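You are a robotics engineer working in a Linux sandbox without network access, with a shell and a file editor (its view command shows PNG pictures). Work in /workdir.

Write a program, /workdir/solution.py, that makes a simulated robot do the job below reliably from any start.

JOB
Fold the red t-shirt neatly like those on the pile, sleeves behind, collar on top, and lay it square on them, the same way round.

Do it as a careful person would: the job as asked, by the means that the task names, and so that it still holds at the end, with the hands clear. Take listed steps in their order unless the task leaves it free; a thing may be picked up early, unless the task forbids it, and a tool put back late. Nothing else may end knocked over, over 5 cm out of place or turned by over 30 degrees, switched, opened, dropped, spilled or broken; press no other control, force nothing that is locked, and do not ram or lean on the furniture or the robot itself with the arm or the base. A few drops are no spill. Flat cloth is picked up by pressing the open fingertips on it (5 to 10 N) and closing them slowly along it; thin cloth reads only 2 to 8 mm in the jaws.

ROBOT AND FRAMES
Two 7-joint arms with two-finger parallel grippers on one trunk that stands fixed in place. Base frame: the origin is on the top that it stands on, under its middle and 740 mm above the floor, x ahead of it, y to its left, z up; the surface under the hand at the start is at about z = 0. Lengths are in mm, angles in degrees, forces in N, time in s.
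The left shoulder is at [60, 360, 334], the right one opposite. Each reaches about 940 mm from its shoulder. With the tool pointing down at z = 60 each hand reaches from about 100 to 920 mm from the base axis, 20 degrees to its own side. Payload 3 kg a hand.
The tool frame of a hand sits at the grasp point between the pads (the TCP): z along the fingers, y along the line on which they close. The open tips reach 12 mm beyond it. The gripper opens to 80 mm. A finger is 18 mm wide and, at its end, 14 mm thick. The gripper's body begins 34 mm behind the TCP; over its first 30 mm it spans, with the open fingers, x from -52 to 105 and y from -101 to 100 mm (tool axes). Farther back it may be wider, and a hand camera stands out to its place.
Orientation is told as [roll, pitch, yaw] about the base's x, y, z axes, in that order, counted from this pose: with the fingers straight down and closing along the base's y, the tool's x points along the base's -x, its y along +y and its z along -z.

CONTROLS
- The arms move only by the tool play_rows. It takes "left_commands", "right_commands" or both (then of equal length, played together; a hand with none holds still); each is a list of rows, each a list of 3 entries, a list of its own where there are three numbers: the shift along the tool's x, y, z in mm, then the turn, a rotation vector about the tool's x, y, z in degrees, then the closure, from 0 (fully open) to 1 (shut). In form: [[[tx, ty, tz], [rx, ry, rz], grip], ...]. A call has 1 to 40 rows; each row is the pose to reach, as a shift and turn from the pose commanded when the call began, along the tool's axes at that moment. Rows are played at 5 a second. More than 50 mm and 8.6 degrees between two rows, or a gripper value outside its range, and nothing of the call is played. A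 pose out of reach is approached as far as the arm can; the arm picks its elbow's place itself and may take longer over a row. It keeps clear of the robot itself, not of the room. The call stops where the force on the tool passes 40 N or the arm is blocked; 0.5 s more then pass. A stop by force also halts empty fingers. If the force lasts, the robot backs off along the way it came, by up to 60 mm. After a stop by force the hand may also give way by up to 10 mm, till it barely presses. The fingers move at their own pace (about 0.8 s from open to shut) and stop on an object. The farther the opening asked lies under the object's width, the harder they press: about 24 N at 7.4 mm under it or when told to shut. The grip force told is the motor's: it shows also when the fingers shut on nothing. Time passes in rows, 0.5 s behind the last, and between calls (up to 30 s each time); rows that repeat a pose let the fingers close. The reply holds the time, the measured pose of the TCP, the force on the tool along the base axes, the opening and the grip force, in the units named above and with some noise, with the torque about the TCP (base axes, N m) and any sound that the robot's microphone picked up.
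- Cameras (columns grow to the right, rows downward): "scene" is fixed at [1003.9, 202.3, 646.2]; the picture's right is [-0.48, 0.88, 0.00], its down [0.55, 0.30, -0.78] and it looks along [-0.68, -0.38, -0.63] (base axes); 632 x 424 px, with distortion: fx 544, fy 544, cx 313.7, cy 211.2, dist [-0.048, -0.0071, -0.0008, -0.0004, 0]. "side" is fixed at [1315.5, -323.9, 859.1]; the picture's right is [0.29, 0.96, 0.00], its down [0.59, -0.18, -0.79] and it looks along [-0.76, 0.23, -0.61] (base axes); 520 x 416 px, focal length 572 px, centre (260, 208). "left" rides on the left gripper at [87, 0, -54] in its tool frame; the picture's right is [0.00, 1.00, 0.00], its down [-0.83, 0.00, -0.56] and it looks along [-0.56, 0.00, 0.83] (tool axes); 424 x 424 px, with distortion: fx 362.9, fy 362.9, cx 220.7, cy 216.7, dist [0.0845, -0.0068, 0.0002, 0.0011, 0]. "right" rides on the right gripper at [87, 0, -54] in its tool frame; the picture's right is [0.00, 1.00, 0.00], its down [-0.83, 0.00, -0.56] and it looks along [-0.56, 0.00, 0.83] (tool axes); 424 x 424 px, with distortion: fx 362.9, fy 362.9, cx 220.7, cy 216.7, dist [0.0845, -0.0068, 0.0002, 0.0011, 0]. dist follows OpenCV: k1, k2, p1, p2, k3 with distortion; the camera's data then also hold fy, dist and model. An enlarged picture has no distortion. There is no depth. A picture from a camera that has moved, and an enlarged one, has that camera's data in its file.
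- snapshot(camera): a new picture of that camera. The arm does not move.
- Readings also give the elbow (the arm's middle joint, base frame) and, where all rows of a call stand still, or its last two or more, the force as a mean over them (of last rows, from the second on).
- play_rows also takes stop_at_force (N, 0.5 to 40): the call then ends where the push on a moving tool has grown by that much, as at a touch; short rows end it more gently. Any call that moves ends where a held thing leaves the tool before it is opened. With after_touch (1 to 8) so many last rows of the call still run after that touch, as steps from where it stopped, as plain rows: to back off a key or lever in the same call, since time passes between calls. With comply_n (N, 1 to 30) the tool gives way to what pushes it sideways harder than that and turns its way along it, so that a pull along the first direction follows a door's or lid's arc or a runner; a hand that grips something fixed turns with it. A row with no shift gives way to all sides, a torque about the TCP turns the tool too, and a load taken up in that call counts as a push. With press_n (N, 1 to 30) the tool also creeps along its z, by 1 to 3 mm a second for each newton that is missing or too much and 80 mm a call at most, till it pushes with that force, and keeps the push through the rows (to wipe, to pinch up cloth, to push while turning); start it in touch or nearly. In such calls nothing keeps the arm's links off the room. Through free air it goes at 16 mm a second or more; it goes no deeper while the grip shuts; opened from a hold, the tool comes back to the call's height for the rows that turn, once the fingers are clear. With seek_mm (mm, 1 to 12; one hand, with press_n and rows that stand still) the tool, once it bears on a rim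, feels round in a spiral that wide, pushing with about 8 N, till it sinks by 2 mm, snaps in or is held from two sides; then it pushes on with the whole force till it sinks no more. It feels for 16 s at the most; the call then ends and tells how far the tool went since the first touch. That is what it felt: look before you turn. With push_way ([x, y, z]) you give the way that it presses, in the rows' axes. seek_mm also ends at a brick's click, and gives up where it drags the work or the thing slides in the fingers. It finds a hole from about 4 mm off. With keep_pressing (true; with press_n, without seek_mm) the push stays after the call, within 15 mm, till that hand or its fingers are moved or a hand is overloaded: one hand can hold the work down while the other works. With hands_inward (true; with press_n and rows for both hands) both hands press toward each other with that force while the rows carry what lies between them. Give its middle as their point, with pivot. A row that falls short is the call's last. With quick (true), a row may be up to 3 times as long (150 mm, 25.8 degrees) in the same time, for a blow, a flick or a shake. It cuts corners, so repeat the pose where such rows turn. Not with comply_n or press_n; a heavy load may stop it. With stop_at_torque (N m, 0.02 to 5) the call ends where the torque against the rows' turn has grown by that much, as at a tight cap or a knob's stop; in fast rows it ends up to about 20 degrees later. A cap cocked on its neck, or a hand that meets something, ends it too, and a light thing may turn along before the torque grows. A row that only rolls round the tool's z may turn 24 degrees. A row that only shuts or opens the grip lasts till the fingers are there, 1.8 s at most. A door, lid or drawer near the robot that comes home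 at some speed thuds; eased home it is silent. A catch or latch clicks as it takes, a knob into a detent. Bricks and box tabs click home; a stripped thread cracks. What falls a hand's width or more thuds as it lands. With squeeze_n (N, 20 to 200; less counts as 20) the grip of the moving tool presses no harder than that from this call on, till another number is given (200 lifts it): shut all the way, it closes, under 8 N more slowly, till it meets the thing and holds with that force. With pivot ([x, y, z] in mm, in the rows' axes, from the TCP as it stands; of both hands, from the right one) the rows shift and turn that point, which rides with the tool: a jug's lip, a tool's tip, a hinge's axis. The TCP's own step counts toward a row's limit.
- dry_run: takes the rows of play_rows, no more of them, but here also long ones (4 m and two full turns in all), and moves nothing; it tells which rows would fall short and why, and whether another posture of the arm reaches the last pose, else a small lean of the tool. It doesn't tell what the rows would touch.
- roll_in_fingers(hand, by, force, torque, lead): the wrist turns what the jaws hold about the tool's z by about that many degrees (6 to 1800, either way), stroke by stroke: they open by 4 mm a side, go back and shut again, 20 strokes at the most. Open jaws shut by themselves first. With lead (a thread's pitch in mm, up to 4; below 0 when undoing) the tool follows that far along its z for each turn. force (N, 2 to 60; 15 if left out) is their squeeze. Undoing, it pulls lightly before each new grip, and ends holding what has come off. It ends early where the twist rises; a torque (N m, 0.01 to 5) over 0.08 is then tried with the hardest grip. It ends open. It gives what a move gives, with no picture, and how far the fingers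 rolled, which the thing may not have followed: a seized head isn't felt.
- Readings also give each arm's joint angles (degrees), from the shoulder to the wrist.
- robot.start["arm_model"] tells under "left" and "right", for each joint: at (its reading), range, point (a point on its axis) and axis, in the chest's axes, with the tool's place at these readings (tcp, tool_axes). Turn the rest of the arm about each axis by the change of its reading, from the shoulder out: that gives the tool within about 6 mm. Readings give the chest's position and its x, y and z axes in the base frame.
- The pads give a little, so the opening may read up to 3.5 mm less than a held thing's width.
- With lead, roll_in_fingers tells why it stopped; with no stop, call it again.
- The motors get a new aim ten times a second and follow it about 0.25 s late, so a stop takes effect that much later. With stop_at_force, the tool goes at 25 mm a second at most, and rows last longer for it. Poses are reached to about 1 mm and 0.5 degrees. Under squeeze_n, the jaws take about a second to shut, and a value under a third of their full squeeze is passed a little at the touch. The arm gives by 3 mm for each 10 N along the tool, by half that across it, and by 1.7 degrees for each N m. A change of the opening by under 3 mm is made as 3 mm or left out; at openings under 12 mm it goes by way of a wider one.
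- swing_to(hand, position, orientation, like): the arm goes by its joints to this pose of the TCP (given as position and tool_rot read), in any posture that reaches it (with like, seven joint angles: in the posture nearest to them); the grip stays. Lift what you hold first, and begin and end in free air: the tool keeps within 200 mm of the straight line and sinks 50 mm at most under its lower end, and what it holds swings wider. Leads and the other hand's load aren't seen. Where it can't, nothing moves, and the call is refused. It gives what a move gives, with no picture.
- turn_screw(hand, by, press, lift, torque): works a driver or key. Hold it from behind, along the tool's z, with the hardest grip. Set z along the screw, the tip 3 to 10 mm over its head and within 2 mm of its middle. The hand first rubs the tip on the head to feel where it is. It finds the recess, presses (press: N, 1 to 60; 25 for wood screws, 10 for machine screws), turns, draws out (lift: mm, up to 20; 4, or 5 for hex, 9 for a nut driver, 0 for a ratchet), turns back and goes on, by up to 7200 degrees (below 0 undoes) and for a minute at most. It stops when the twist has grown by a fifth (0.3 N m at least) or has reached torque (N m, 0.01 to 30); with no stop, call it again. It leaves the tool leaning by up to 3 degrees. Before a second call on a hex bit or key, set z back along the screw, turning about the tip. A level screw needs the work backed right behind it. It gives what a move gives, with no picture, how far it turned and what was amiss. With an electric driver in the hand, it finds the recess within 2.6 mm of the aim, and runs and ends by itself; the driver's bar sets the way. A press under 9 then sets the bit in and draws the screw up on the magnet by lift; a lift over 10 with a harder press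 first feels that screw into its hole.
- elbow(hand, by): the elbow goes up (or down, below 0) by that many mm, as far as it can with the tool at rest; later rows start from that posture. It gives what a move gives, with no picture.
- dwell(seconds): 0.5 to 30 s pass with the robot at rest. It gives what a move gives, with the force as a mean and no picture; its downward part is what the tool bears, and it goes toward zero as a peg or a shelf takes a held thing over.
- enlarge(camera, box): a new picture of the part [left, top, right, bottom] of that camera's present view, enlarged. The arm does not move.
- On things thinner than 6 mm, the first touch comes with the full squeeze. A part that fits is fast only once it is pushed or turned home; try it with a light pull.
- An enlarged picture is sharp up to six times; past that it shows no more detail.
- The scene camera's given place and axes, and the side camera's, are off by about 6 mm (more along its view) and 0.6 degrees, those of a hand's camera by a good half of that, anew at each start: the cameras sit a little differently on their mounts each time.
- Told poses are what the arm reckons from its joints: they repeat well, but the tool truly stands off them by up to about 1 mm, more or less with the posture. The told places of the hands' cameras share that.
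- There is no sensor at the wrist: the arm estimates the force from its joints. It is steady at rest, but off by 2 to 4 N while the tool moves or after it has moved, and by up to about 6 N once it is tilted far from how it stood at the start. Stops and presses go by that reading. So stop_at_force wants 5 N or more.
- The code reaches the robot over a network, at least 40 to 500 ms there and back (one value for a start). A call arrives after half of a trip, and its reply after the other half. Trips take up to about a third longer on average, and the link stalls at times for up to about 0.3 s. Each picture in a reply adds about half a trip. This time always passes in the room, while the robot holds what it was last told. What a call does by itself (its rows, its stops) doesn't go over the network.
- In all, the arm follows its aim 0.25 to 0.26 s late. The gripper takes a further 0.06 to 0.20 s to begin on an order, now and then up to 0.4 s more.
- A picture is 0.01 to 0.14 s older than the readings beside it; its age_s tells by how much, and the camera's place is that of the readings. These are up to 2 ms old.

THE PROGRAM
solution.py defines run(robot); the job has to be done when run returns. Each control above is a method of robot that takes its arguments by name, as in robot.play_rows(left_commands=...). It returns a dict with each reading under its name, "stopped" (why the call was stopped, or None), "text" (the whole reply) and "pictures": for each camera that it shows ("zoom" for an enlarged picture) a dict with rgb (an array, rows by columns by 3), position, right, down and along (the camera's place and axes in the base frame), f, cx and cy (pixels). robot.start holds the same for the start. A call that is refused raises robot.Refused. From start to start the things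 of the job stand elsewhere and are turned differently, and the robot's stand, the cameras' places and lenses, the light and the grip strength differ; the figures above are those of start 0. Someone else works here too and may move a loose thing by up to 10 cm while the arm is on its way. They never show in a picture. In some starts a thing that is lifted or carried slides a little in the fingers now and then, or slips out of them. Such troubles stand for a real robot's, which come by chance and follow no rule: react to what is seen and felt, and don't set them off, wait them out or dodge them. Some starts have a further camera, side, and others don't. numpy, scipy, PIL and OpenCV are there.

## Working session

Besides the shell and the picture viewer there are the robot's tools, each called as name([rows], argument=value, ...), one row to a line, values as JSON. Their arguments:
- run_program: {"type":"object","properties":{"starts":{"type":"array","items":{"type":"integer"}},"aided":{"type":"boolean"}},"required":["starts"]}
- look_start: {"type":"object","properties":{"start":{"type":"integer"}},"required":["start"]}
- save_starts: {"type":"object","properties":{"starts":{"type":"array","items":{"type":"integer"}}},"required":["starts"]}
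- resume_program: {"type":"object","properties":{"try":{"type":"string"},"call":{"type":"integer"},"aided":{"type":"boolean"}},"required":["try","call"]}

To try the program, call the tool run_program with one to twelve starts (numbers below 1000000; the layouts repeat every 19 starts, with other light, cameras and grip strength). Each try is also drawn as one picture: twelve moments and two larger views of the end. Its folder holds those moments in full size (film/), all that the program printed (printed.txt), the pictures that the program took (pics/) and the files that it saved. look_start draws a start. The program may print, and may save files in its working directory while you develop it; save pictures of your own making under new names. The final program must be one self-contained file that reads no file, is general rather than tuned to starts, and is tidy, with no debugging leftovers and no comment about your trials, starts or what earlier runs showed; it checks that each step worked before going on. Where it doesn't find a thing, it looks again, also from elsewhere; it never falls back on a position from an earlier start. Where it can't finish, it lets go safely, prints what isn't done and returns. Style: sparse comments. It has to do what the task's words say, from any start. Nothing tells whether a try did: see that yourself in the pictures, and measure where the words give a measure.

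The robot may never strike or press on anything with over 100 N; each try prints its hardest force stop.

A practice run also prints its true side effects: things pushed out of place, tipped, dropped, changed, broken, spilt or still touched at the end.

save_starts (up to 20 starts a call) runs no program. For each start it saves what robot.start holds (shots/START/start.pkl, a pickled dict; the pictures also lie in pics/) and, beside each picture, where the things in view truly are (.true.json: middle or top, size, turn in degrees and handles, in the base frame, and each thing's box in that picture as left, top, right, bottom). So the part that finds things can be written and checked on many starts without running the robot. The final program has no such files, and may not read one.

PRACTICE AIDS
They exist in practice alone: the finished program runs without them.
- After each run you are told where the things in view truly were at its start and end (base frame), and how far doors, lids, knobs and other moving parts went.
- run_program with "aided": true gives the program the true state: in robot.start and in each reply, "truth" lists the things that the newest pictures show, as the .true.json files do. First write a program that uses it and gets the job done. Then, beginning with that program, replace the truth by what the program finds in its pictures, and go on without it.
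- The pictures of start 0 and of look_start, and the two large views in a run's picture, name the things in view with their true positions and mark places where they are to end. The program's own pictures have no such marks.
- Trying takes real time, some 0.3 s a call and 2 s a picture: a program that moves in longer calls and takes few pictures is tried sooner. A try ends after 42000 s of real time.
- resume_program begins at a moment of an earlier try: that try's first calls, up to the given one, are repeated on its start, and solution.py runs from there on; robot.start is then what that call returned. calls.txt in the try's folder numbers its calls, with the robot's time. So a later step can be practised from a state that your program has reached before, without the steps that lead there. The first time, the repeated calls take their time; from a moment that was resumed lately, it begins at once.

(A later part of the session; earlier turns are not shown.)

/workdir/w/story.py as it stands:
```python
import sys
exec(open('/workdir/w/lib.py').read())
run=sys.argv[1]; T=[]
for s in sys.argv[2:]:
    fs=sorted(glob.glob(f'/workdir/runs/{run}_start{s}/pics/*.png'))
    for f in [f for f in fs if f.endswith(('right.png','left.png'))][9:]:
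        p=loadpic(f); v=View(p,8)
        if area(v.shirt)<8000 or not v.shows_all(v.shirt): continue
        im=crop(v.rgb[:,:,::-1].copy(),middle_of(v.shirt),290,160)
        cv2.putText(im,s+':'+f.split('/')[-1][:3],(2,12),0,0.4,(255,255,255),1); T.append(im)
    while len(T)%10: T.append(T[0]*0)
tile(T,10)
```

run_program(starts=[145,146,147,148,149,150,151,152,153,154,155,156])

```text
start 145: the program ran to its end; ended at 301 s after 127 calls; force stops 2, the hardest at 60 N; side effects: none; picture: runs/031_start145/film.png
truly, at the start (base frame, mm): small red t-shirt middle [567.0, -66.0, 22.0], its own corners (two of the hem, then the upper outer ends) [[514.0, -82.0, 3.0], [572.0, -61.0, 2.0], [591.0, -132.0, 1.0], [540.0, 54.0, 2.0]], the middle of its top edge [618.0, -38.0, 2.0], 22% lying open; yellow lead middle [345.0, -388.0, 11.0]; folded blue t-shirt middle [572.0, -468.0, 31.0], turned 1.0 degrees; cable board middle [315.0, -430.0, 4.0], turned -90.0 degrees; folded green t-shirt middle [569.0, -470.0, 10.0], turned -2.0 degrees; red lead middle [345.0, -472.0, 11.0]; yellow plug middle [224.0, -367.0, 15.0], turned -90.0 degrees; yellow plug middle [224.0, -409.0, 15.0], turned -90.0 degrees; red plug middle [224.0, -451.0, 15.0], turned -90.0 degrees; green lead middle [345.0, 328.0, 11.0]; red plug middle [224.0, -493.0, 15.0], turned -90.0 degrees
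truly, at the end (base frame, mm): small red t-shirt middle [570.0, -471.0, 54.0], its own corners (two of the hem, then the upper outer ends) [[552.0, -387.0, 45.0], [614.0, -408.0, 45.0], [628.0, -476.0, 53.0], [517.0, -434.0, 52.0]], the middle of its top edge [583.0, -357.0, 43.0], 27% lying open; red lead middle [345.0, -472.0, 11.0]; folded blue t-shirt middle [572.0, -468.0, 31.0], turned 1.0 degrees; blue lead middle [345.0, 412.0, 11.0]; folded green t-shirt middle [569.0, -470.0, 10.0], turned -2.0 degrees; yellow lead middle [345.0, -388.0, 11.0]; cable board middle [315.0, -430.0, 4.0], turned -90.0 degrees; lead board middle [315.0, 370.0, 4.0], turned -90.0 degrees; green lead middle [345.0, 328.0, 11.0]; red plug middle [224.0, -493.0, 15.0], turned -90.0 degrees; red plug middle [224.0, -451.0, 15.0], turned -90.0 degrees; blue plug middle [222.0, 433.0, 15.0], turned -90.0 degrees; yellow plug middle [224.0, -409.0, 15.0], turned -90.0 degrees; blue plug middle [222.0, 391.0, 15.0], turned -90.0 degrees; yellow plug middle [224.0, -367.0, 15.0], turned -90.0 degrees; green plug middle [224.0, 349.0, 15.0], turned -90.0 degrees

start 146: the program ran to its end; ended at 338 s after 132 calls; force stops 0; side effects: none; picture: runs/031_start146/film.png
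truly, at the start (base frame, mm): small red t-shirt middle [550.0, -97.0, 22.0], its own corners (two of the hem, then the upper outer ends) [[494.0, -99.0, 3.0], [556.0, -93.0, 2.0], [556.0, -167.0, 1.0], [553.0, 26.0, 2.0]], the middle of its top edge [605.0, -82.0, 2.0], 22% lying open; folded blue t-shirt middle [568.0, -547.0, 31.0], turned 1.0 degrees; folded green t-shirt middle [565.0, -549.0, 10.0], turned -1.0 degrees; yellow lead middle [345.0, -488.0, 11.0]; green lead middle [345.0, 228.0, 11.0]
truly, at the end (base frame, mm): small red t-shirt middle [562.0, -552.0, 54.0], its own corners (two of the hem, then the upper outer ends) [[527.0, -469.0, 52.0], [596.0, -464.0, 50.0], [610.0, -534.0, 51.0], [599.0, -510.0, 53.0]], the middle of its top edge [553.0, -437.0, 43.0], 28% lying open; yellow lead middle [345.0, -488.0, 11.0]; folded blue t-shirt middle [568.0, -547.0, 31.0], turned 1.0 degrees; red lead middle [345.0, -572.0, 11.0]; cable board middle [315.0, -530.0, 4.0], turned -90.0 degrees; folded green t-shirt middle [565.0, -549.0, 10.0], turned -1.0 degrees; yellow plug middle [224.0, -509.0, 15.0], turned -90.0 degrees; yellow plug middle [224.0, -467.0, 15.0], turned -90.0 degrees; red plug middle [224.0, -551.0, 15.0], turned -90.0 degrees; red plug middle [224.0, -593.0, 15.0], turned -90.0 degrees; lead board middle [315.0, 270.0, 4.0], turned -90.0 degrees; green lead middle [345.0, 228.0, 11.0]; green plug middle [224.0, 249.0, 15.0], turned -90.0 degrees; green plug middle [224.0, 207.0, 15.0], turned -90.0 degrees

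start 147: the program ran to its end; ended at 1047 s after 377 calls; force stops 2, the hardest at 58 N; side effects: none; picture: runs/031_start147/film.png
truly, at the start (base frame, mm): small red t-shirt middle [590.0, -123.0, 22.0], its own corners (two of the hem, then the upper outer ends) [[553.0, -164.0, 3.0], [591.0, -116.0, 2.0], [644.0, -166.0, 1.0], [504.0, -35.0, 2.0]], the middle of its top edge [618.0, -72.0, 2.0], 22% lying open; green lead middle [395.0, 278.0, 11.0]; blue lead middle [395.0, 362.0, 11.0]; lead board middle [365.0, 320.0, 4.0], turned -90.0 degrees; yellow lead middle [395.0, -438.0, 11.0]; green plug middle [274.0, 257.0, 15.0], turned -90.0 degrees; green plug middle [274.0, 299.0, 15.0], turned -90.0 degrees; yellow plug middle [274.0, -417.0, 15.0], turned -90.0 degrees; cable board middle [365.0, -480.0, 4.0], turned -90.0 degrees; blue plug middle [272.0, 341.0, 15.0], turned -90.0 degrees; folded blue t-shirt middle [618.0, -505.0, 31.0], turned -1.0 degrees; yellow plug middle [274.0, -459.0, 15.0], turned -90.0 degrees; red lead middle [395.0, -522.0, 11.0]; blue plug middle [272.0, 383.0, 15.0], turned -90.0 degrees
truly, at the end (base frame, mm): small red t-shirt middle [623.0, -511.0, 54.0], its own corners (two of the hem, then the upper outer ends) [[578.0, -428.0, 53.0], [658.0, -434.0, 51.0], [640.0, -482.0, 46.0], [564.0, -502.0, 56.0]], the middle of its top edge [635.0, -400.0, 43.0], 28% lying open; red lead middle [395.0, -522.0, 11.0]; yellow lead middle [395.0, -438.0, 11.0]; cable board middle [365.0, -480.0, 4.0], turned -90.0 degrees; blue lead middle [395.0, 362.0, 11.0]; red plug middle [274.0, -501.0, 15.0], turned -90.0 degrees; yellow plug middle [274.0, -459.0, 15.0], turned -90.0 degrees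; red plug middle [274.0, -543.0, 15.0], turned -90.0 degrees; folded blue t-shirt middle [618.0, -505.0, 31.0], turned -1.0 degrees; yellow plug middle [274.0, -417.0, 15.0], turned -90.0 degrees; folded green t-shirt middle [616.0, -507.0, 10.0], turned -4.0 degrees; blue plug middle [272.0, 383.0, 15.0], turned -90.0 degrees; lead board middle [365.0, 320.0, 4.0], turned -90.0 degrees; blue plug middle [272.0, 341.0, 15.0], turned -90.0 degrees; green lead middle [395.0, 278.0, 11.0]; green plug middle [274.0, 299.0, 15.0], turned -90.0 degrees

start 148: the program ran to its end; ended at 348 s after 138 calls; force stops 0; side effects: none; picture: runs/031_start148/film.png
truly, at the start (base frame, mm): small red t-shirt middle [610.0, -70.0, 22.0], its own corners (two of the hem, then the upper outer ends) [[560.0, -95.0, 3.0], [614.0, -64.0, 2.0], [644.0, -132.0, 1.0], [564.0, 44.0, 2.0]], the middle of its top edge [655.0, -34.0, 2.0], 22% lying open; yellow lead middle [395.0, -438.0, 11.0]; green lead middle [395.0, 278.0, 11.0]; folded blue t-shirt middle [621.0, -496.0, 31.0], turned 2.0 degrees; cable board middle [365.0, -480.0, 4.0], turned -90.0 degrees; red lead middle [395.0, -522.0, 11.0]; folded green t-shirt middle [617.0, -498.0, 10.0], turned -1.0 degrees; blue lead middle [395.0, 362.0, 11.0]; yellow plug middle [274.0, -417.0, 15.0], turned -90.0 degrees; lead board middle [365.0, 320.0, 4.0], turned -90.0 degrees; yellow plug middle [274.0, -459.0, 15.0], turned -90.0 degrees; red plug middle [274.0, -501.0, 15.0], turned -90.0 degrees; red plug middle [274.0, -543.0, 15.0], turned -90.0 degrees; green plug middle [274.0, 257.0, 15.0], turned -90.0 degrees; green plug middle [274.0, 299.0, 15.0], turned -90.0 degrees; blue plug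 middle [272.0, 341.0, 15.0], turned -90.0 degrees
truly, at the end (base frame, mm): small red t-shirt middle [618.0, -502.0, 54.0], its own corners (two of the hem, then the upper outer ends) [[565.0, -410.0, 56.0], [651.0, -419.0, 50.0], [646.0, -494.0, 51.0], [538.0, -504.0, 59.0]], the middle of its top edge [617.0, -392.0, 43.0], 27% lying open; red lead middle [395.0, -522.0, 11.0]; yellow lead middle [395.0, -438.0, 11.0]; cable board middle [365.0, -480.0, 4.0], turned -90.0 degrees; blue lead middle [395.0, 362.0, 11.0]; red plug middle [274.0, -501.0, 15.0], turned -90.0 degrees; yellow plug middle [274.0, -459.0, 15.0], turned -90.0 degrees; red plug middle [274.0, -543.0, 15.0], turned -90.0 degrees; folded blue t-shirt middle [621.0, -496.0, 31.0], turned 2.0 degrees; yellow plug middle [274.0, -417.0, 15.0], turned -90.0 degrees; folded green t-shirt middle [617.0, -498.0, 10.0], turned -1.0 degrees; blue plug middle [272.0, 383.0, 15.0], turned -90.0 degrees; lead board middle [365.0, 320.0, 4.0], turned -90.0 degrees; blue plug middle [272.0, 341.0, 15.0], turned -90.0 degrees; green lead middle [395.0, 278.0, 11.0]; green plug middle [274.0, 299.0, 15.0], turned -90.0 degrees

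start 149: the program ran to its end; ended at 530 s after 211 calls; force stops 2, the hardest at 51 N; side effects: none; picture: runs/031_start149/film.png
truly, at the start (base frame, mm): small red t-shirt middle [612.0, 82.0, 22.0], its own corners (two of the hem, then the upper outer ends) [[566.0, 52.0, 3.0], [615.0, 88.0, 2.0], [654.0, 26.0, 1.0], [552.0, 189.0, 2.0]], the middle of its top edge [652.0, 124.0, 2.0], 22% lying open; green lead middle [395.0, 428.0, 11.0]; folded blue t-shirt middle [618.0, -347.0, 31.0], turned 1.0 degrees; folded green t-shirt middle [615.0, -349.0, 10.0], turned -1.0 degrees; lead board middle [365.0, 470.0, 4.0], turned -90.0 degrees; green plug middle [274.0, 407.0, 15.0], turned -90.0 degrees; blue lead middle [395.0, 512.0, 11.0]; green plug middle [274.0, 449.0, 15.0], turned -90.0 degrees; yellow lead middle [395.0, -288.0, 11.0]; blue plug middle [272.0, 491.0, 15.0], turned -90.0 degrees; red lead middle [395.0, -372.0, 11.0]; cable board middle [365.0, -330.0, 4.0], turned -90.0 degrees; blue plug middle [272.0, 533.0, 15.0], turned -90.0 degrees
truly, at the end (base frame, mm): small red t-shirt middle [607.0, -349.0, 54.0], its own corners (two of the hem, then the upper outer ends) [[557.0, -255.0, 48.0], [630.0, -243.0, 50.0], [628.0, -314.0, 47.0], [536.0, -385.0, 56.0]], the middle of its top edge [605.0, -244.0, 52.0], 28% lying open; blue lead middle [395.0, 512.0, 11.0]; green lead middle [395.0, 428.0, 11.0]; lead board middle [365.0, 470.0, 4.0], turned -90.0 degrees; red lead middle [395.0, -372.0, 11.0]; blue plug middle [272.0, 491.0, 15.0], turned -90.0 degrees; blue plug middle [272.0, 533.0, 15.0], turned -90.0 degrees; green plug middle [274.0, 449.0, 15.0], turned -90.0 degrees; green plug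 middle [274.0, 407.0, 15.0], turned -90.0 degrees; red plug middle [274.0, -393.0, 15.0], turned -90.0 degrees; cable board middle [365.0, -330.0, 4.0], turned -90.0 degrees; red plug middle [274.0, -351.0, 15.0], turned -90.0 degrees; yellow lead middle [395.0, -288.0, 11.0]; folded blue t-shirt middle [618.0, -347.0, 31.0], turned 1.0 degrees; folded green t-shirt middle [615.0, -349.0, 10.0], turned -1.0 degrees; yellow plug middle [274.0, -309.0, 15.0], turned -90.0 degrees

start 150: the program ran to its end; ended at 879 s after 336 calls; force stops 3, the hardest at 56 N; side effects: none; picture: runs/031_start150/film.png
truly, at the start (base frame, mm): small red t-shirt middle [539.0, -141.0, 22.0], its own corners (two of the hem, then the upper outer ends) [[485.0, -155.0, 3.0], [544.0, -136.0, 2.0], [560.0, -208.0, 1.0], [517.0, -20.0, 2.0]], the middle of its top edge [590.0, -115.0, 2.0], 22% lying open; folded blue t-shirt middle [568.0, -497.0, 31.0], turned 1.0 degrees; folded green t-shirt middle [565.0, -499.0, 10.0], turned -1.0 degrees; yellow lead middle [345.0, -438.0, 11.0]; red lead middle [345.0, -522.0, 11.0]; cable board middle [315.0, -480.0, 4.0], turned -90.0 degrees; green lead middle [345.0, 278.0, 11.0]; yellow plug middle [224.0, -417.0, 15.0], turned -90.0 degrees; yellow plug middle [224.0, -459.0, 15.0], turned -90.0 degrees; lead board middle [315.0, 320.0, 4.0], turned -90.0 degrees; red plug middle [224.0, -501.0, 15.0], turned -90.0 degrees; blue lead middle [345.0, 362.0, 11.0]; red plug middle [224.0, -543.0, 15.0], turned -90.0 degrees; green plug middle [224.0, 257.0, 15.0], turned -90.0 degrees
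truly, at the end (base frame, mm): small red t-shirt middle [576.0, -507.0, 54.0], its own corners (two of the hem, then the upper outer ends) [[541.0, -423.0, 53.0], [632.0, -425.0, 52.0], [662.0, -530.0, 54.0], [525.0, -493.0, 50.0]], the middle of its top edge [586.0, -398.0, 43.0], 27% lying open; red lead middle [345.0, -522.0, 11.0]; folded blue t-shirt middle [568.0, -497.0, 31.0], turned 1.0 degrees; yellow lead middle [345.0, -438.0, 11.0]; cable board middle [315.0, -480.0, 4.0], turned -90.0 degrees; folded green t-shirt middle [565.0, -499.0, 10.0], turned -1.0 degrees; blue lead middle [345.0, 362.0, 11.0]; red plug middle [224.0, -501.0, 15.0], turned -90.0 degrees; yellow plug middle [224.0, -459.0, 15.0], turned -90.0 degrees; red plug middle [224.0, -543.0, 15.0], turned -90.0 degrees; yellow plug middle [224.0, -417.0, 15.0], turned -90.0 degrees; lead board middle [315.0, 320.0, 4.0], turned -90.0 degrees; blue plug middle [222.0, 383.0, 15.0], turned -90.0 degrees; green lead middle [345.0, 278.0, 11.0]; blue plug middle [222.0, 341.0, 15.0], turned -90.0 degrees; green plug middle [224.0, 299.0, 15.0], turned -90.0 degrees

start 151: the program ran to its end; ended at 1032 s after 337 calls; force stops 6, the hardest at 56 N; side effects: none; picture: runs/031_start151/film.png
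truly, at the start (base frame, mm): small red t-shirt middle [356.0, -17.0, 22.0], its own corners (two of the hem, then the upper outer ends) [[357.0, -73.0, 3.0], [352.0, -11.0, 2.0], [426.0, -12.0, 1.0], [233.0, -11.0, 2.0]], the middle of its top edge [342.0, 39.0, 2.0], 22% lying open; folded blue t-shirt middle [647.0, -268.0, 31.0], turned 46.0 degrees; folded green t-shirt middle [646.0, -272.0, 10.0], turned 44.0 degrees; yellow lead middle [448.0, -384.0, 11.0]; red lead middle [507.0, -443.0, 11.0]; cable board middle [456.0, -435.0, 4.0], turned -45.0 degrees
truly, at the end (base frame, mm): small red t-shirt middle [645.0, -269.0, 55.0], its own corners (two of the hem, then the upper outer ends) [[554.0, -245.0, 52.0], [609.0, -202.0, 53.0], [651.0, -221.0, 53.0], [605.0, -306.0, 56.0]], the middle of its top edge [562.0, -194.0, 42.0], 27% lying open; red plug middle [407.0, -514.0, 15.0], turned -45.0 degrees; red plug middle [436.0, -544.0, 15.0], turned -45.0 degrees; yellow plug middle [377.0, -484.0, 15.0], turned -45.0 degrees; yellow plug middle [347.0, -455.0, 15.0], turned -45.0 degrees; cable board middle [456.0, -435.0, 4.0], turned -45.0 degrees; red lead middle [507.0, -443.0, 11.0]; yellow lead middle [448.0, -384.0, 11.0]; folded blue t-shirt middle [647.0, -268.0, 31.0], turned 46.0 degrees; folded green t-shirt middle [646.0, -272.0, 10.0], turned 44.0 degrees

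start 152: the program ran to its end; ended at 981 s after 390 calls; force stops 6, the hardest at 60 N; side effects: none; picture: runs/031_start152/film.png
truly, at the start (base frame, mm): small red t-shirt middle [596.0, -58.0, 22.0], its own corners (two of the hem, then the upper outer ends) [[541.0, -66.0, 3.0], [601.0, -54.0, 2.0], [610.0, -127.0, 1.0], [586.0, 64.0, 2.0]], the middle of its top edge [650.0, -38.0, 2.0], 22% lying open; folded blue t-shirt middle [618.0, -447.0, 31.0], turned 1.0 degrees; folded green t-shirt middle [615.0, -449.0, 10.0], turned -1.0 degrees; yellow lead middle [395.0, -388.0, 11.0]; red lead middle [395.0, -472.0, 11.0]; cable board middle [365.0, -430.0, 4.0], turned -90.0 degrees; green lead middle [395.0, 328.0, 11.0]; yellow plug middle [274.0, -367.0, 15.0], turned -90.0 degrees; yellow plug middle [274.0, -409.0, 15.0], turned -90.0 degrees; red plug middle [274.0, -451.0, 15.0], turned -90.0 degrees; red plug middle [274.0, -493.0, 15.0], turned -90.0 degrees; lead board middle [365.0, 370.0, 4.0], turned -90.0 degrees; blue lead middle [395.0, 412.0, 11.0]; green plug middle [274.0, 307.0, 15.0], turned -90.0 degrees; green plug middle [274.0, 349.0, 15.0], turned -90.0 degrees
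truly, at the end (base frame, mm): small red t-shirt middle [622.0, -459.0, 53.0], its own corners (two of the hem, then the upper outer ends) [[588.0, -369.0, 50.0], [659.0, -381.0, 49.0], [671.0, -461.0, 53.0], [556.0, -441.0, 51.0]], the middle of its top edge [642.0, -346.0, 43.0], 28% lying open; red lead middle [395.0, -472.0, 11.0]; blue lead middle [395.0, 412.0, 11.0]; cable board middle [365.0, -430.0, 4.0], turned -90.0 degrees; yellow lead middle [395.0, -388.0, 11.0]; red plug middle [274.0, -493.0, 15.0], turned -90.0 degrees; lead board middle [365.0, 370.0, 4.0], turned -90.0 degrees; red plug middle [274.0, -451.0, 15.0], turned -90.0 degrees; blue plug middle [272.0, 433.0, 15.0], turned -90.0 degrees; folded blue t-shirt middle [617.0, -452.0, 31.0], turned -2.0 degrees; green lead middle [395.0, 328.0, 11.0]; yellow plug middle [274.0, -409.0, 15.0], turned -90.0 degrees; blue plug middle [272.0, 391.0, 15.0], turned -90.0 degrees; folded green t-shirt middle [615.0, -450.0, 10.0], turned -2.0 degrees; yellow plug middle [274.0, -367.0, 15.0], turned -90.0 degrees; green plug middle [274.0, 349.0, 15.0], turned -90.0 degrees

start 153: the program ran to its end; ended at 740 s after 275 calls; force stops 1, the hardest at 47 N; side effects: none; picture: runs/031_start153/film.png
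truly, at the start (base frame, mm): small red t-shirt middle [573.0, 31.0, 22.0], its own corners (two of the hem, then the upper outer ends) [[526.0, 1.0, 3.0], [576.0, 37.0, 2.0], [614.0, -26.0, 1.0], [514.0, 139.0, 2.0]], the middle of its top edge [614.0, 72.0, 2.0], 22% lying open; folded blue t-shirt middle [618.0, -347.0, 31.0], turned 1.0 degrees; folded green t-shirt middle [615.0, -349.0, 10.0], turned -1.0 degrees; yellow lead middle [395.0, -288.0, 11.0]; green lead middle [395.0, 428.0, 11.0]; red lead middle [395.0, -372.0, 11.0]; cable board middle [365.0, -330.0, 4.0], turned -90.0 degrees; lead board middle [365.0, 470.0, 4.0], turned -90.0 degrees; blue lead middle [395.0, 512.0, 11.0]; green plug middle [274.0, 407.0, 15.0], turned -90.0 degrees; yellow plug middle [274.0, -267.0, 15.0], turned -90.0 degrees; yellow plug middle [274.0, -309.0, 15.0], turned -90.0 degrees; green plug middle [274.0, 449.0, 15.0], turned -90.0 degrees; red plug middle [274.0, -351.0, 15.0], turned -90.0 degrees; blue plug middle [272.0, 491.0, 15.0], turned -90.0 degrees; red plug middle [274.0, -393.0, 15.0], turned -90.0 degrees
truly, at the end (base frame, mm): small red t-shirt middle [616.0, -360.0, 54.0], its own corners (two of the hem, then the upper outer ends) [[585.0, -266.0, 53.0], [647.0, -276.0, 54.0], [668.0, -354.0, 57.0], [542.0, -393.0, 50.0]], the middle of its top edge [623.0, -253.0, 47.0], 27% lying open; blue lead middle [395.0, 512.0, 11.0]; green lead middle [395.0, 428.0, 11.0]; lead board middle [365.0, 470.0, 4.0], turned -90.0 degrees; red lead middle [395.0, -372.0, 11.0]; blue plug middle [272.0, 491.0, 15.0], turned -90.0 degrees; blue plug middle [272.0, 533.0, 15.0], turned -90.0 degrees; green plug middle [274.0, 449.0, 15.0], turned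 -90.0 degrees; green plug middle [274.0, 407.0, 15.0], turned -90.0 degrees; red plug middle [274.0, -393.0, 15.0], turned -90.0 degrees; cable board middle [365.0, -330.0, 4.0], turned -90.0 degrees; red plug middle [274.0, -351.0, 15.0], turned -90.0 degrees; yellow lead middle [395.0, -288.0, 11.0]; folded blue t-shirt middle [622.0, -357.0, 31.0], turned 3.0 degrees; folded green t-shirt middle [615.0, -351.0, 10.0], turned -1.0 degrees; yellow plug middle [274.0, -309.0, 15.0], turned -90.0 degrees

start 154: the program ran to its end; ended at 1705 s after 612 calls; force stops 11, the hardest at 74 N; side effects: none; picture: runs/031_start154/film.png
truly, at the start (base frame, mm): small red t-shirt middle [326.0, 18.0, 22.0], its own corners (two of the hem, then the upper outer ends) [[320.0, -37.0, 3.0], [323.0, 25.0, 2.0], [396.0, 15.0, 1.0], [204.0, 39.0, 2.0]], the middle of its top edge [319.0, 76.0, 2.0], 22% lying open; folded blue t-shirt middle [647.0, -268.0, 31.0], turned 46.0 degrees; folded green t-shirt middle [646.0, -272.0, 10.0], turned 44.0 degrees; yellow lead middle [448.0, -384.0, 11.0]; red lead middle [507.0, -443.0, 11.0]; cable board middle [456.0, -435.0, 4.0], turned -45.0 degrees
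truly, at the end (base frame, mm): small red t-shirt middle [644.0, -270.0, 54.0], its own corners (two of the hem, then the upper outer ends) [[569.0, -239.0, 52.0], [604.0, -211.0, 49.0], [651.0, -228.0, 53.0], [596.0, -320.0, 61.0]], the middle of its top edge [560.0, -192.0, 42.0], 28% lying open; red plug middle [407.0, -514.0, 15.0], turned -45.0 degrees; red plug middle [436.0, -544.0, 15.0], turned -45.0 degrees; yellow plug middle [377.0, -484.0, 15.0], turned -45.0 degrees; yellow plug middle [347.0, -455.0, 15.0], turned -45.0 degrees; cable board middle [456.0, -435.0, 4.0], turned -45.0 degrees; red lead middle [507.0, -443.0, 11.0]; yellow lead middle [448.0, -384.0, 11.0]; folded blue t-shirt middle [647.0, -267.0, 31.0], turned 47.0 degrees; folded green t-shirt middle [644.0, -270.0, 10.0], turned 44.0 degrees

start 155: the program ran to its end; ended at 330 s after 130 calls; force stops 0; side effects: none; picture: runs/031_start155/film.png
truly, at the start (base frame, mm): small red t-shirt middle [569.0, -19.0, 22.0], its own corners (two of the hem, then the upper outer ends) [[519.0, -44.0, 3.0], [573.0, -13.0, 2.0], [604.0, -80.0, 1.0], [521.0, 94.0, 2.0]], the middle of its top edge [614.0, 17.0, 2.0], 22% lying open; folded blue t-shirt middle [568.0, -447.0, 31.0], turned 1.0 degrees; yellow lead middle [345.0, -388.0, 11.0]; folded green t-shirt middle [565.0, -449.0, 10.0], turned -1.0 degrees; cable board middle [315.0, -430.0, 4.0], turned -90.0 degrees; red lead middle [345.0, -472.0, 11.0]; green lead middle [345.0, 328.0, 11.0]; yellow plug middle [224.0, -367.0, 15.0], turned -90.0 degrees; yellow plug middle [224.0, -409.0, 15.0], turned -90.0 degrees; red plug middle [224.0, -451.0, 15.0], turned -90.0 degrees; blue lead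 middle [345.0, 412.0, 11.0]; lead board middle [315.0, 370.0, 4.0], turned -90.0 degrees; red plug middle [224.0, -493.0, 15.0], turned -90.0 degrees; green plug middle [224.0, 307.0, 15.0], turned -90.0 degrees
truly, at the end (base frame, mm): small red t-shirt middle [566.0, -453.0, 55.0], its own corners (two of the hem, then the upper outer ends) [[539.0, -368.0, 49.0], [625.0, -362.0, 51.0], [622.0, -484.0, 51.0], [484.0, -435.0, 51.0]], the middle of its top edge [564.0, -335.0, 43.0], 28% lying open; red lead middle [345.0, -472.0, 11.0]; folded blue t-shirt middle [568.0, -447.0, 31.0], turned 1.0 degrees; blue lead middle [345.0, 412.0, 11.0]; yellow lead middle [345.0, -388.0, 11.0]; folded green t-shirt middle [565.0, -449.0, 10.0], turned -1.0 degrees; cable board middle [315.0, -430.0, 4.0], turned -90.0 degrees; lead board middle [315.0, 370.0, 4.0], turned -90.0 degrees; green lead middle [345.0, 328.0, 11.0]; red plug middle [224.0, -493.0, 15.0], turned -90.0 degrees; red plug middle [224.0, -451.0, 15.0], turned -90.0 degrees; blue plug middle [222.0, 433.0, 15.0], turned -90.0 degrees; yellow plug middle [224.0, -409.0, 15.0], turned -90.0 degrees; blue plug middle [222.0, 391.0, 15.0], turned -90.0 degrees; yellow plug middle [224.0, -367.0, 15.0], turned -90.0 degrees; green plug middle [224.0, 349.0, 15.0], turned -90.0 degrees

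start 156: the program ran to its end; ended at 824 s after 323 calls; force stops 4, the hardest at 62 N; side effects: none; picture: runs/031_start156/film.png
truly, at the start (base frame, mm): small red t-shirt middle [557.0, -6.0, 22.0], its own corners (two of the hem, then the upper outer ends) [[502.0, -11.0, 3.0], [563.0, -2.0, 2.0], [567.0, -76.0, 1.0], [555.0, 117.0, 2.0]], the middle of its top edge [612.0, 11.0, 2.0], 22% lying open; yellow lead middle [395.0, -338.0, 11.0]; cable board middle [365.0, -380.0, 4.0], turned -90.0 degrees; folded blue t-shirt middle [618.0, -397.0, 31.0], turned 1.0 degrees; red lead middle [395.0, -422.0, 11.0]; yellow plug middle [274.0, -317.0, 15.0], turned -90.0 degrees; yellow plug middle [274.0, -359.0, 15.0], turned -90.0 degrees; folded green t-shirt middle [615.0, -399.0, 10.0], turned -1.0 degrees; red plug middle [274.0, -401.0, 15.0], turned -90.0 degrees; green lead middle [395.0, 378.0, 11.0]; red plug middle [274.0, -443.0, 15.0], turned -90.0 degrees; blue lead middle [395.0, 462.0, 11.0]; lead board middle [365.0, 420.0, 4.0], turned -90.0 degrees; green plug middle [274.0, 357.0, 15.0], turned -90.0 degrees
truly, at the end (base frame, mm): small red t-shirt middle [620.0, -401.0, 54.0], its own corners (two of the hem, then the upper outer ends) [[584.0, -307.0, 56.0], [655.0, -312.0, 56.0], [610.0, -390.0, 46.0], [600.0, -400.0, 46.0]], the middle of its top edge [617.0, -285.0, 42.0], 28% lying open; blue lead middle [395.0, 462.0, 11.0]; red lead middle [395.0, -422.0, 11.0]; lead board middle [365.0, 420.0, 4.0], turned -90.0 degrees; green lead middle [395.0, 378.0, 11.0]; cable board middle [365.0, -380.0, 4.0], turned -90.0 degrees; blue plug middle [272.0, 483.0, 15.0], turned -90.0 degrees; red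 plug middle [274.0, -443.0, 15.0], turned -90.0 degrees; blue plug middle [272.0, 441.0, 15.0], turned -90.0 degrees; yellow lead middle [395.0, -338.0, 11.0]; red plug middle [274.0, -401.0, 15.0], turned -90.0 degrees; green plug middle [274.0, 399.0, 15.0], turned -90.0 degrees; folded blue t-shirt middle [618.0, -397.0, 31.0], turned 1.0 degrees; yellow plug middle [274.0, -359.0, 15.0], turned -90.0 degrees; folded green t-shirt middle [615.0, -399.0, 10.0], turned -1.0 degrees; green plug middle [274.0, 357.0, 15.0], turned -90.0 degrees
```

```bash
cd /workdir; for s in $(seq 145 156); do echo -n "$s:[$(cat runs/031_start$s/printed.txt)] "; done; echo; python3 w/fin.py 031 $(seq 145 156)
```

```text
145:[] 146:[] 147:[] 148:[] 149:[] 150:[] 151:[] 152:[] 153:[] 154:[] 155:[] 156:[] 
145 size [190. 224.] full 0.92 bulge 2.1 turn -0.8 edges L,foot,R,top [ -3. -13.   4.   8.] chest x 4 rough 1.8 4.6
146 size [193. 228.] full 0.91 bulge 4.7 turn 3.3 edges L,foot,R,top [13. -5. -7.  6.] chest x -3 rough 2.3 4.9
147 size [196. 223.] full 0.91 bulge 3.5 turn -2.0 edges L,foot,R,top [-3. -5. 10.  2.] chest x 4 rough 2.0 4.5
148 size [189. 226.] full 0.91 bulge 3.5 turn 0.6 edges L,foot,R,top [ 0. -7. -1.  4.] chest x 3 rough 2.8 4.1
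149 size [201. 216.] full 0.89 bulge 2.9 turn 2.2 edges L,foot,R,top [ 17. -10.  -4.   2.] chest x 31 rough 3.7 4.5
150 size [187. 227.] full 0.92 bulge 2.9 turn -3.9 edges L,foot,R,top [-6.  0.  6.  4.] chest x 5 rough 1.8 4.2
151 size [195. 225.] full 0.90 bulge 4.6 turn 1.8 edges L,foot,R,top [ 3. -9.  2.  4.] chest x 11 rough 2.2 5.5
152 size [191. 233.] full 0.91 bulge 3.1 turn -4.1 edges L,foot,R,top [-3. -2. 10.  6.] chest x 8 rough 2.3 4.4
153 size [185. 214.] full 0.92 bulge 2.3 turn -1.0 edges L,foot,R,top [ -1. -17.  -3.   2.] chest x -2 rough 2.2 4.3
154 size [188. 228.] full 0.92 bulge 3.2 turn 0.5 edges L,foot,R,top [  1. -10.  -2.   9.] chest x 1 rough 1.7 3.9
155 size [192. 226.] full 0.91 bulge 3.9 turn 2.9 edges L,foot,R,top [ 4. -8.  1.  4.] chest x -11 rough 1.9 6.0
156 size [199. 223.] full 0.92 bulge 2.4 turn -0.4 edges L,foot,R,top [  4. -10.   6.   5.] chest x -3 rough 2.1 5.2
```

View /workdir/w/a.jpg

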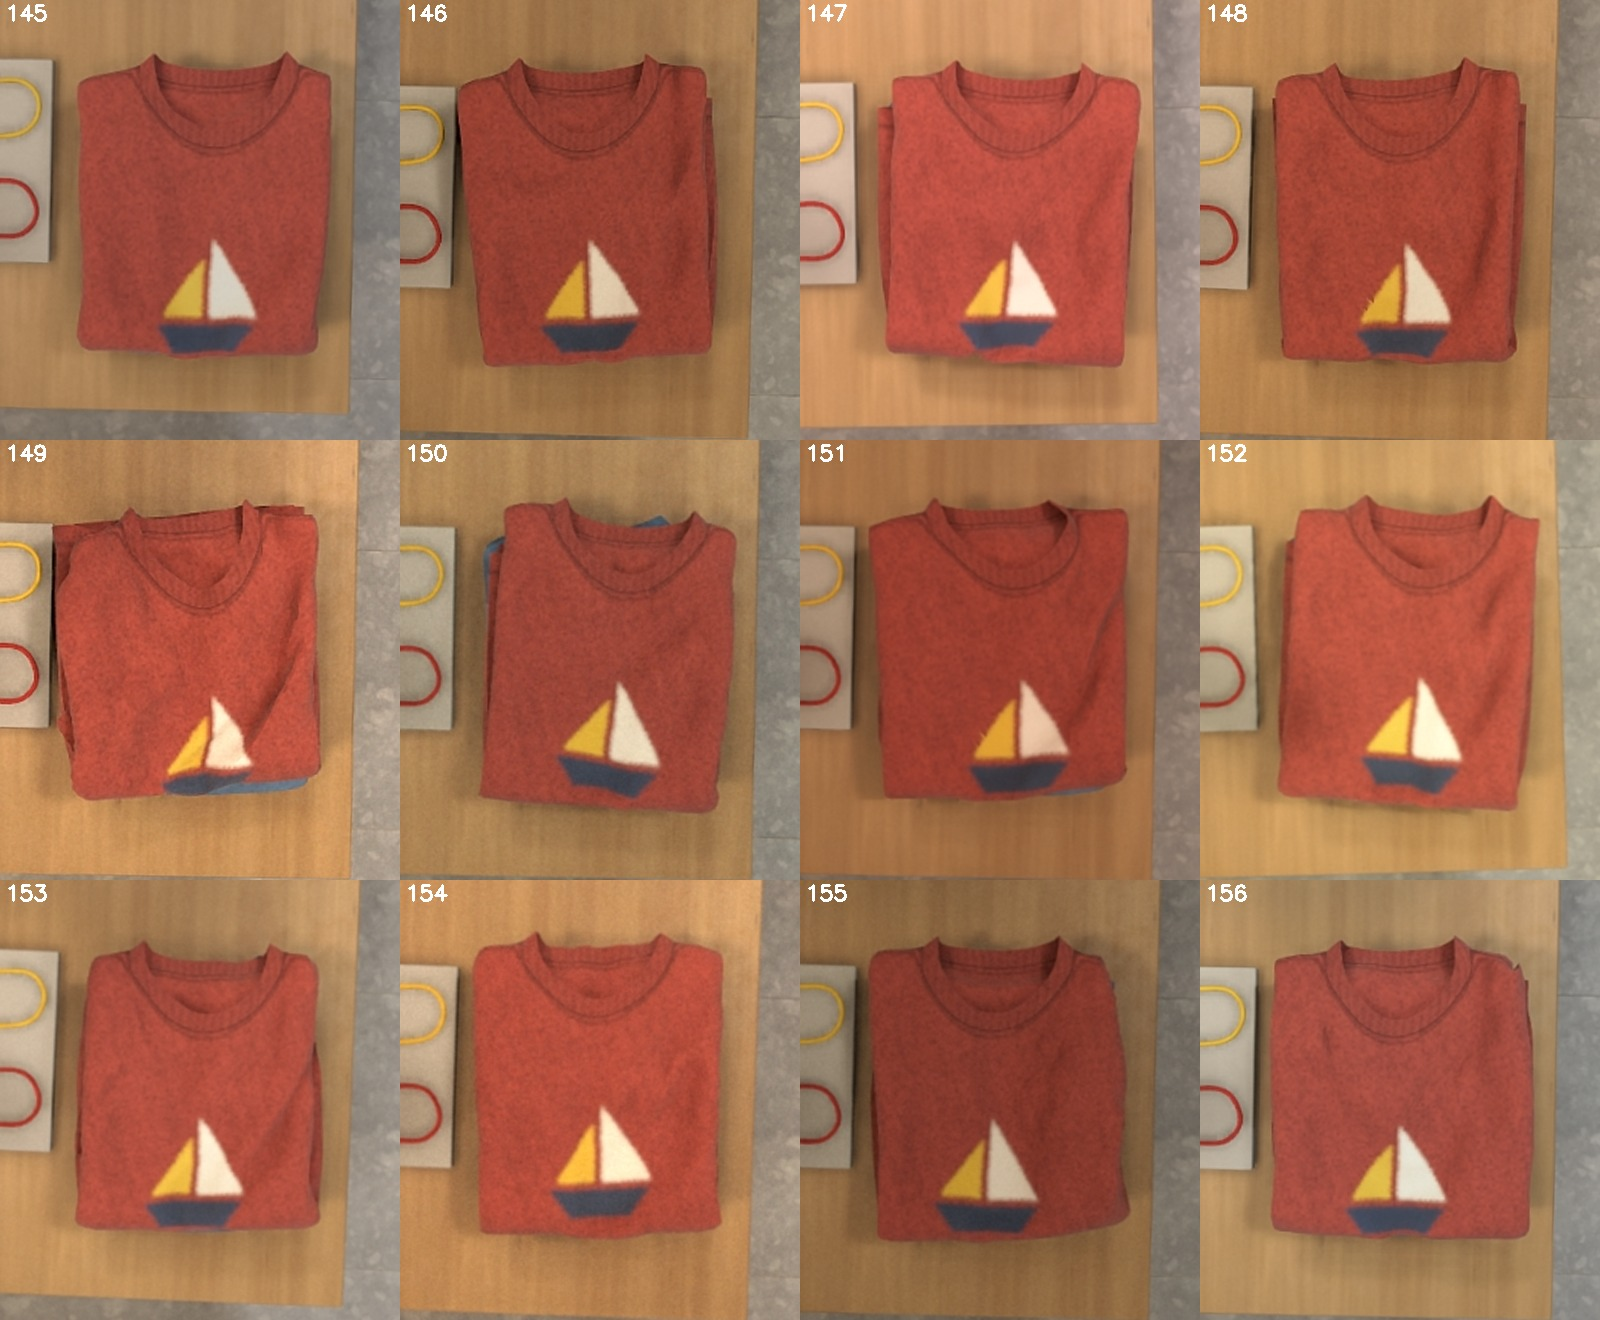

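```bash
cd /workdir; sed -i 's/290,160)/290,114)/; s/%10/%14/; s/tile(T,10)/tile(T,14)/' w/story.py; python3 w/story.py 031 147 149 150 151 152; cp w/a.jpg w/b.jpg; python3 w/story.py 031 153 154 156 145 146 148 155
```

```text
(no output)
```

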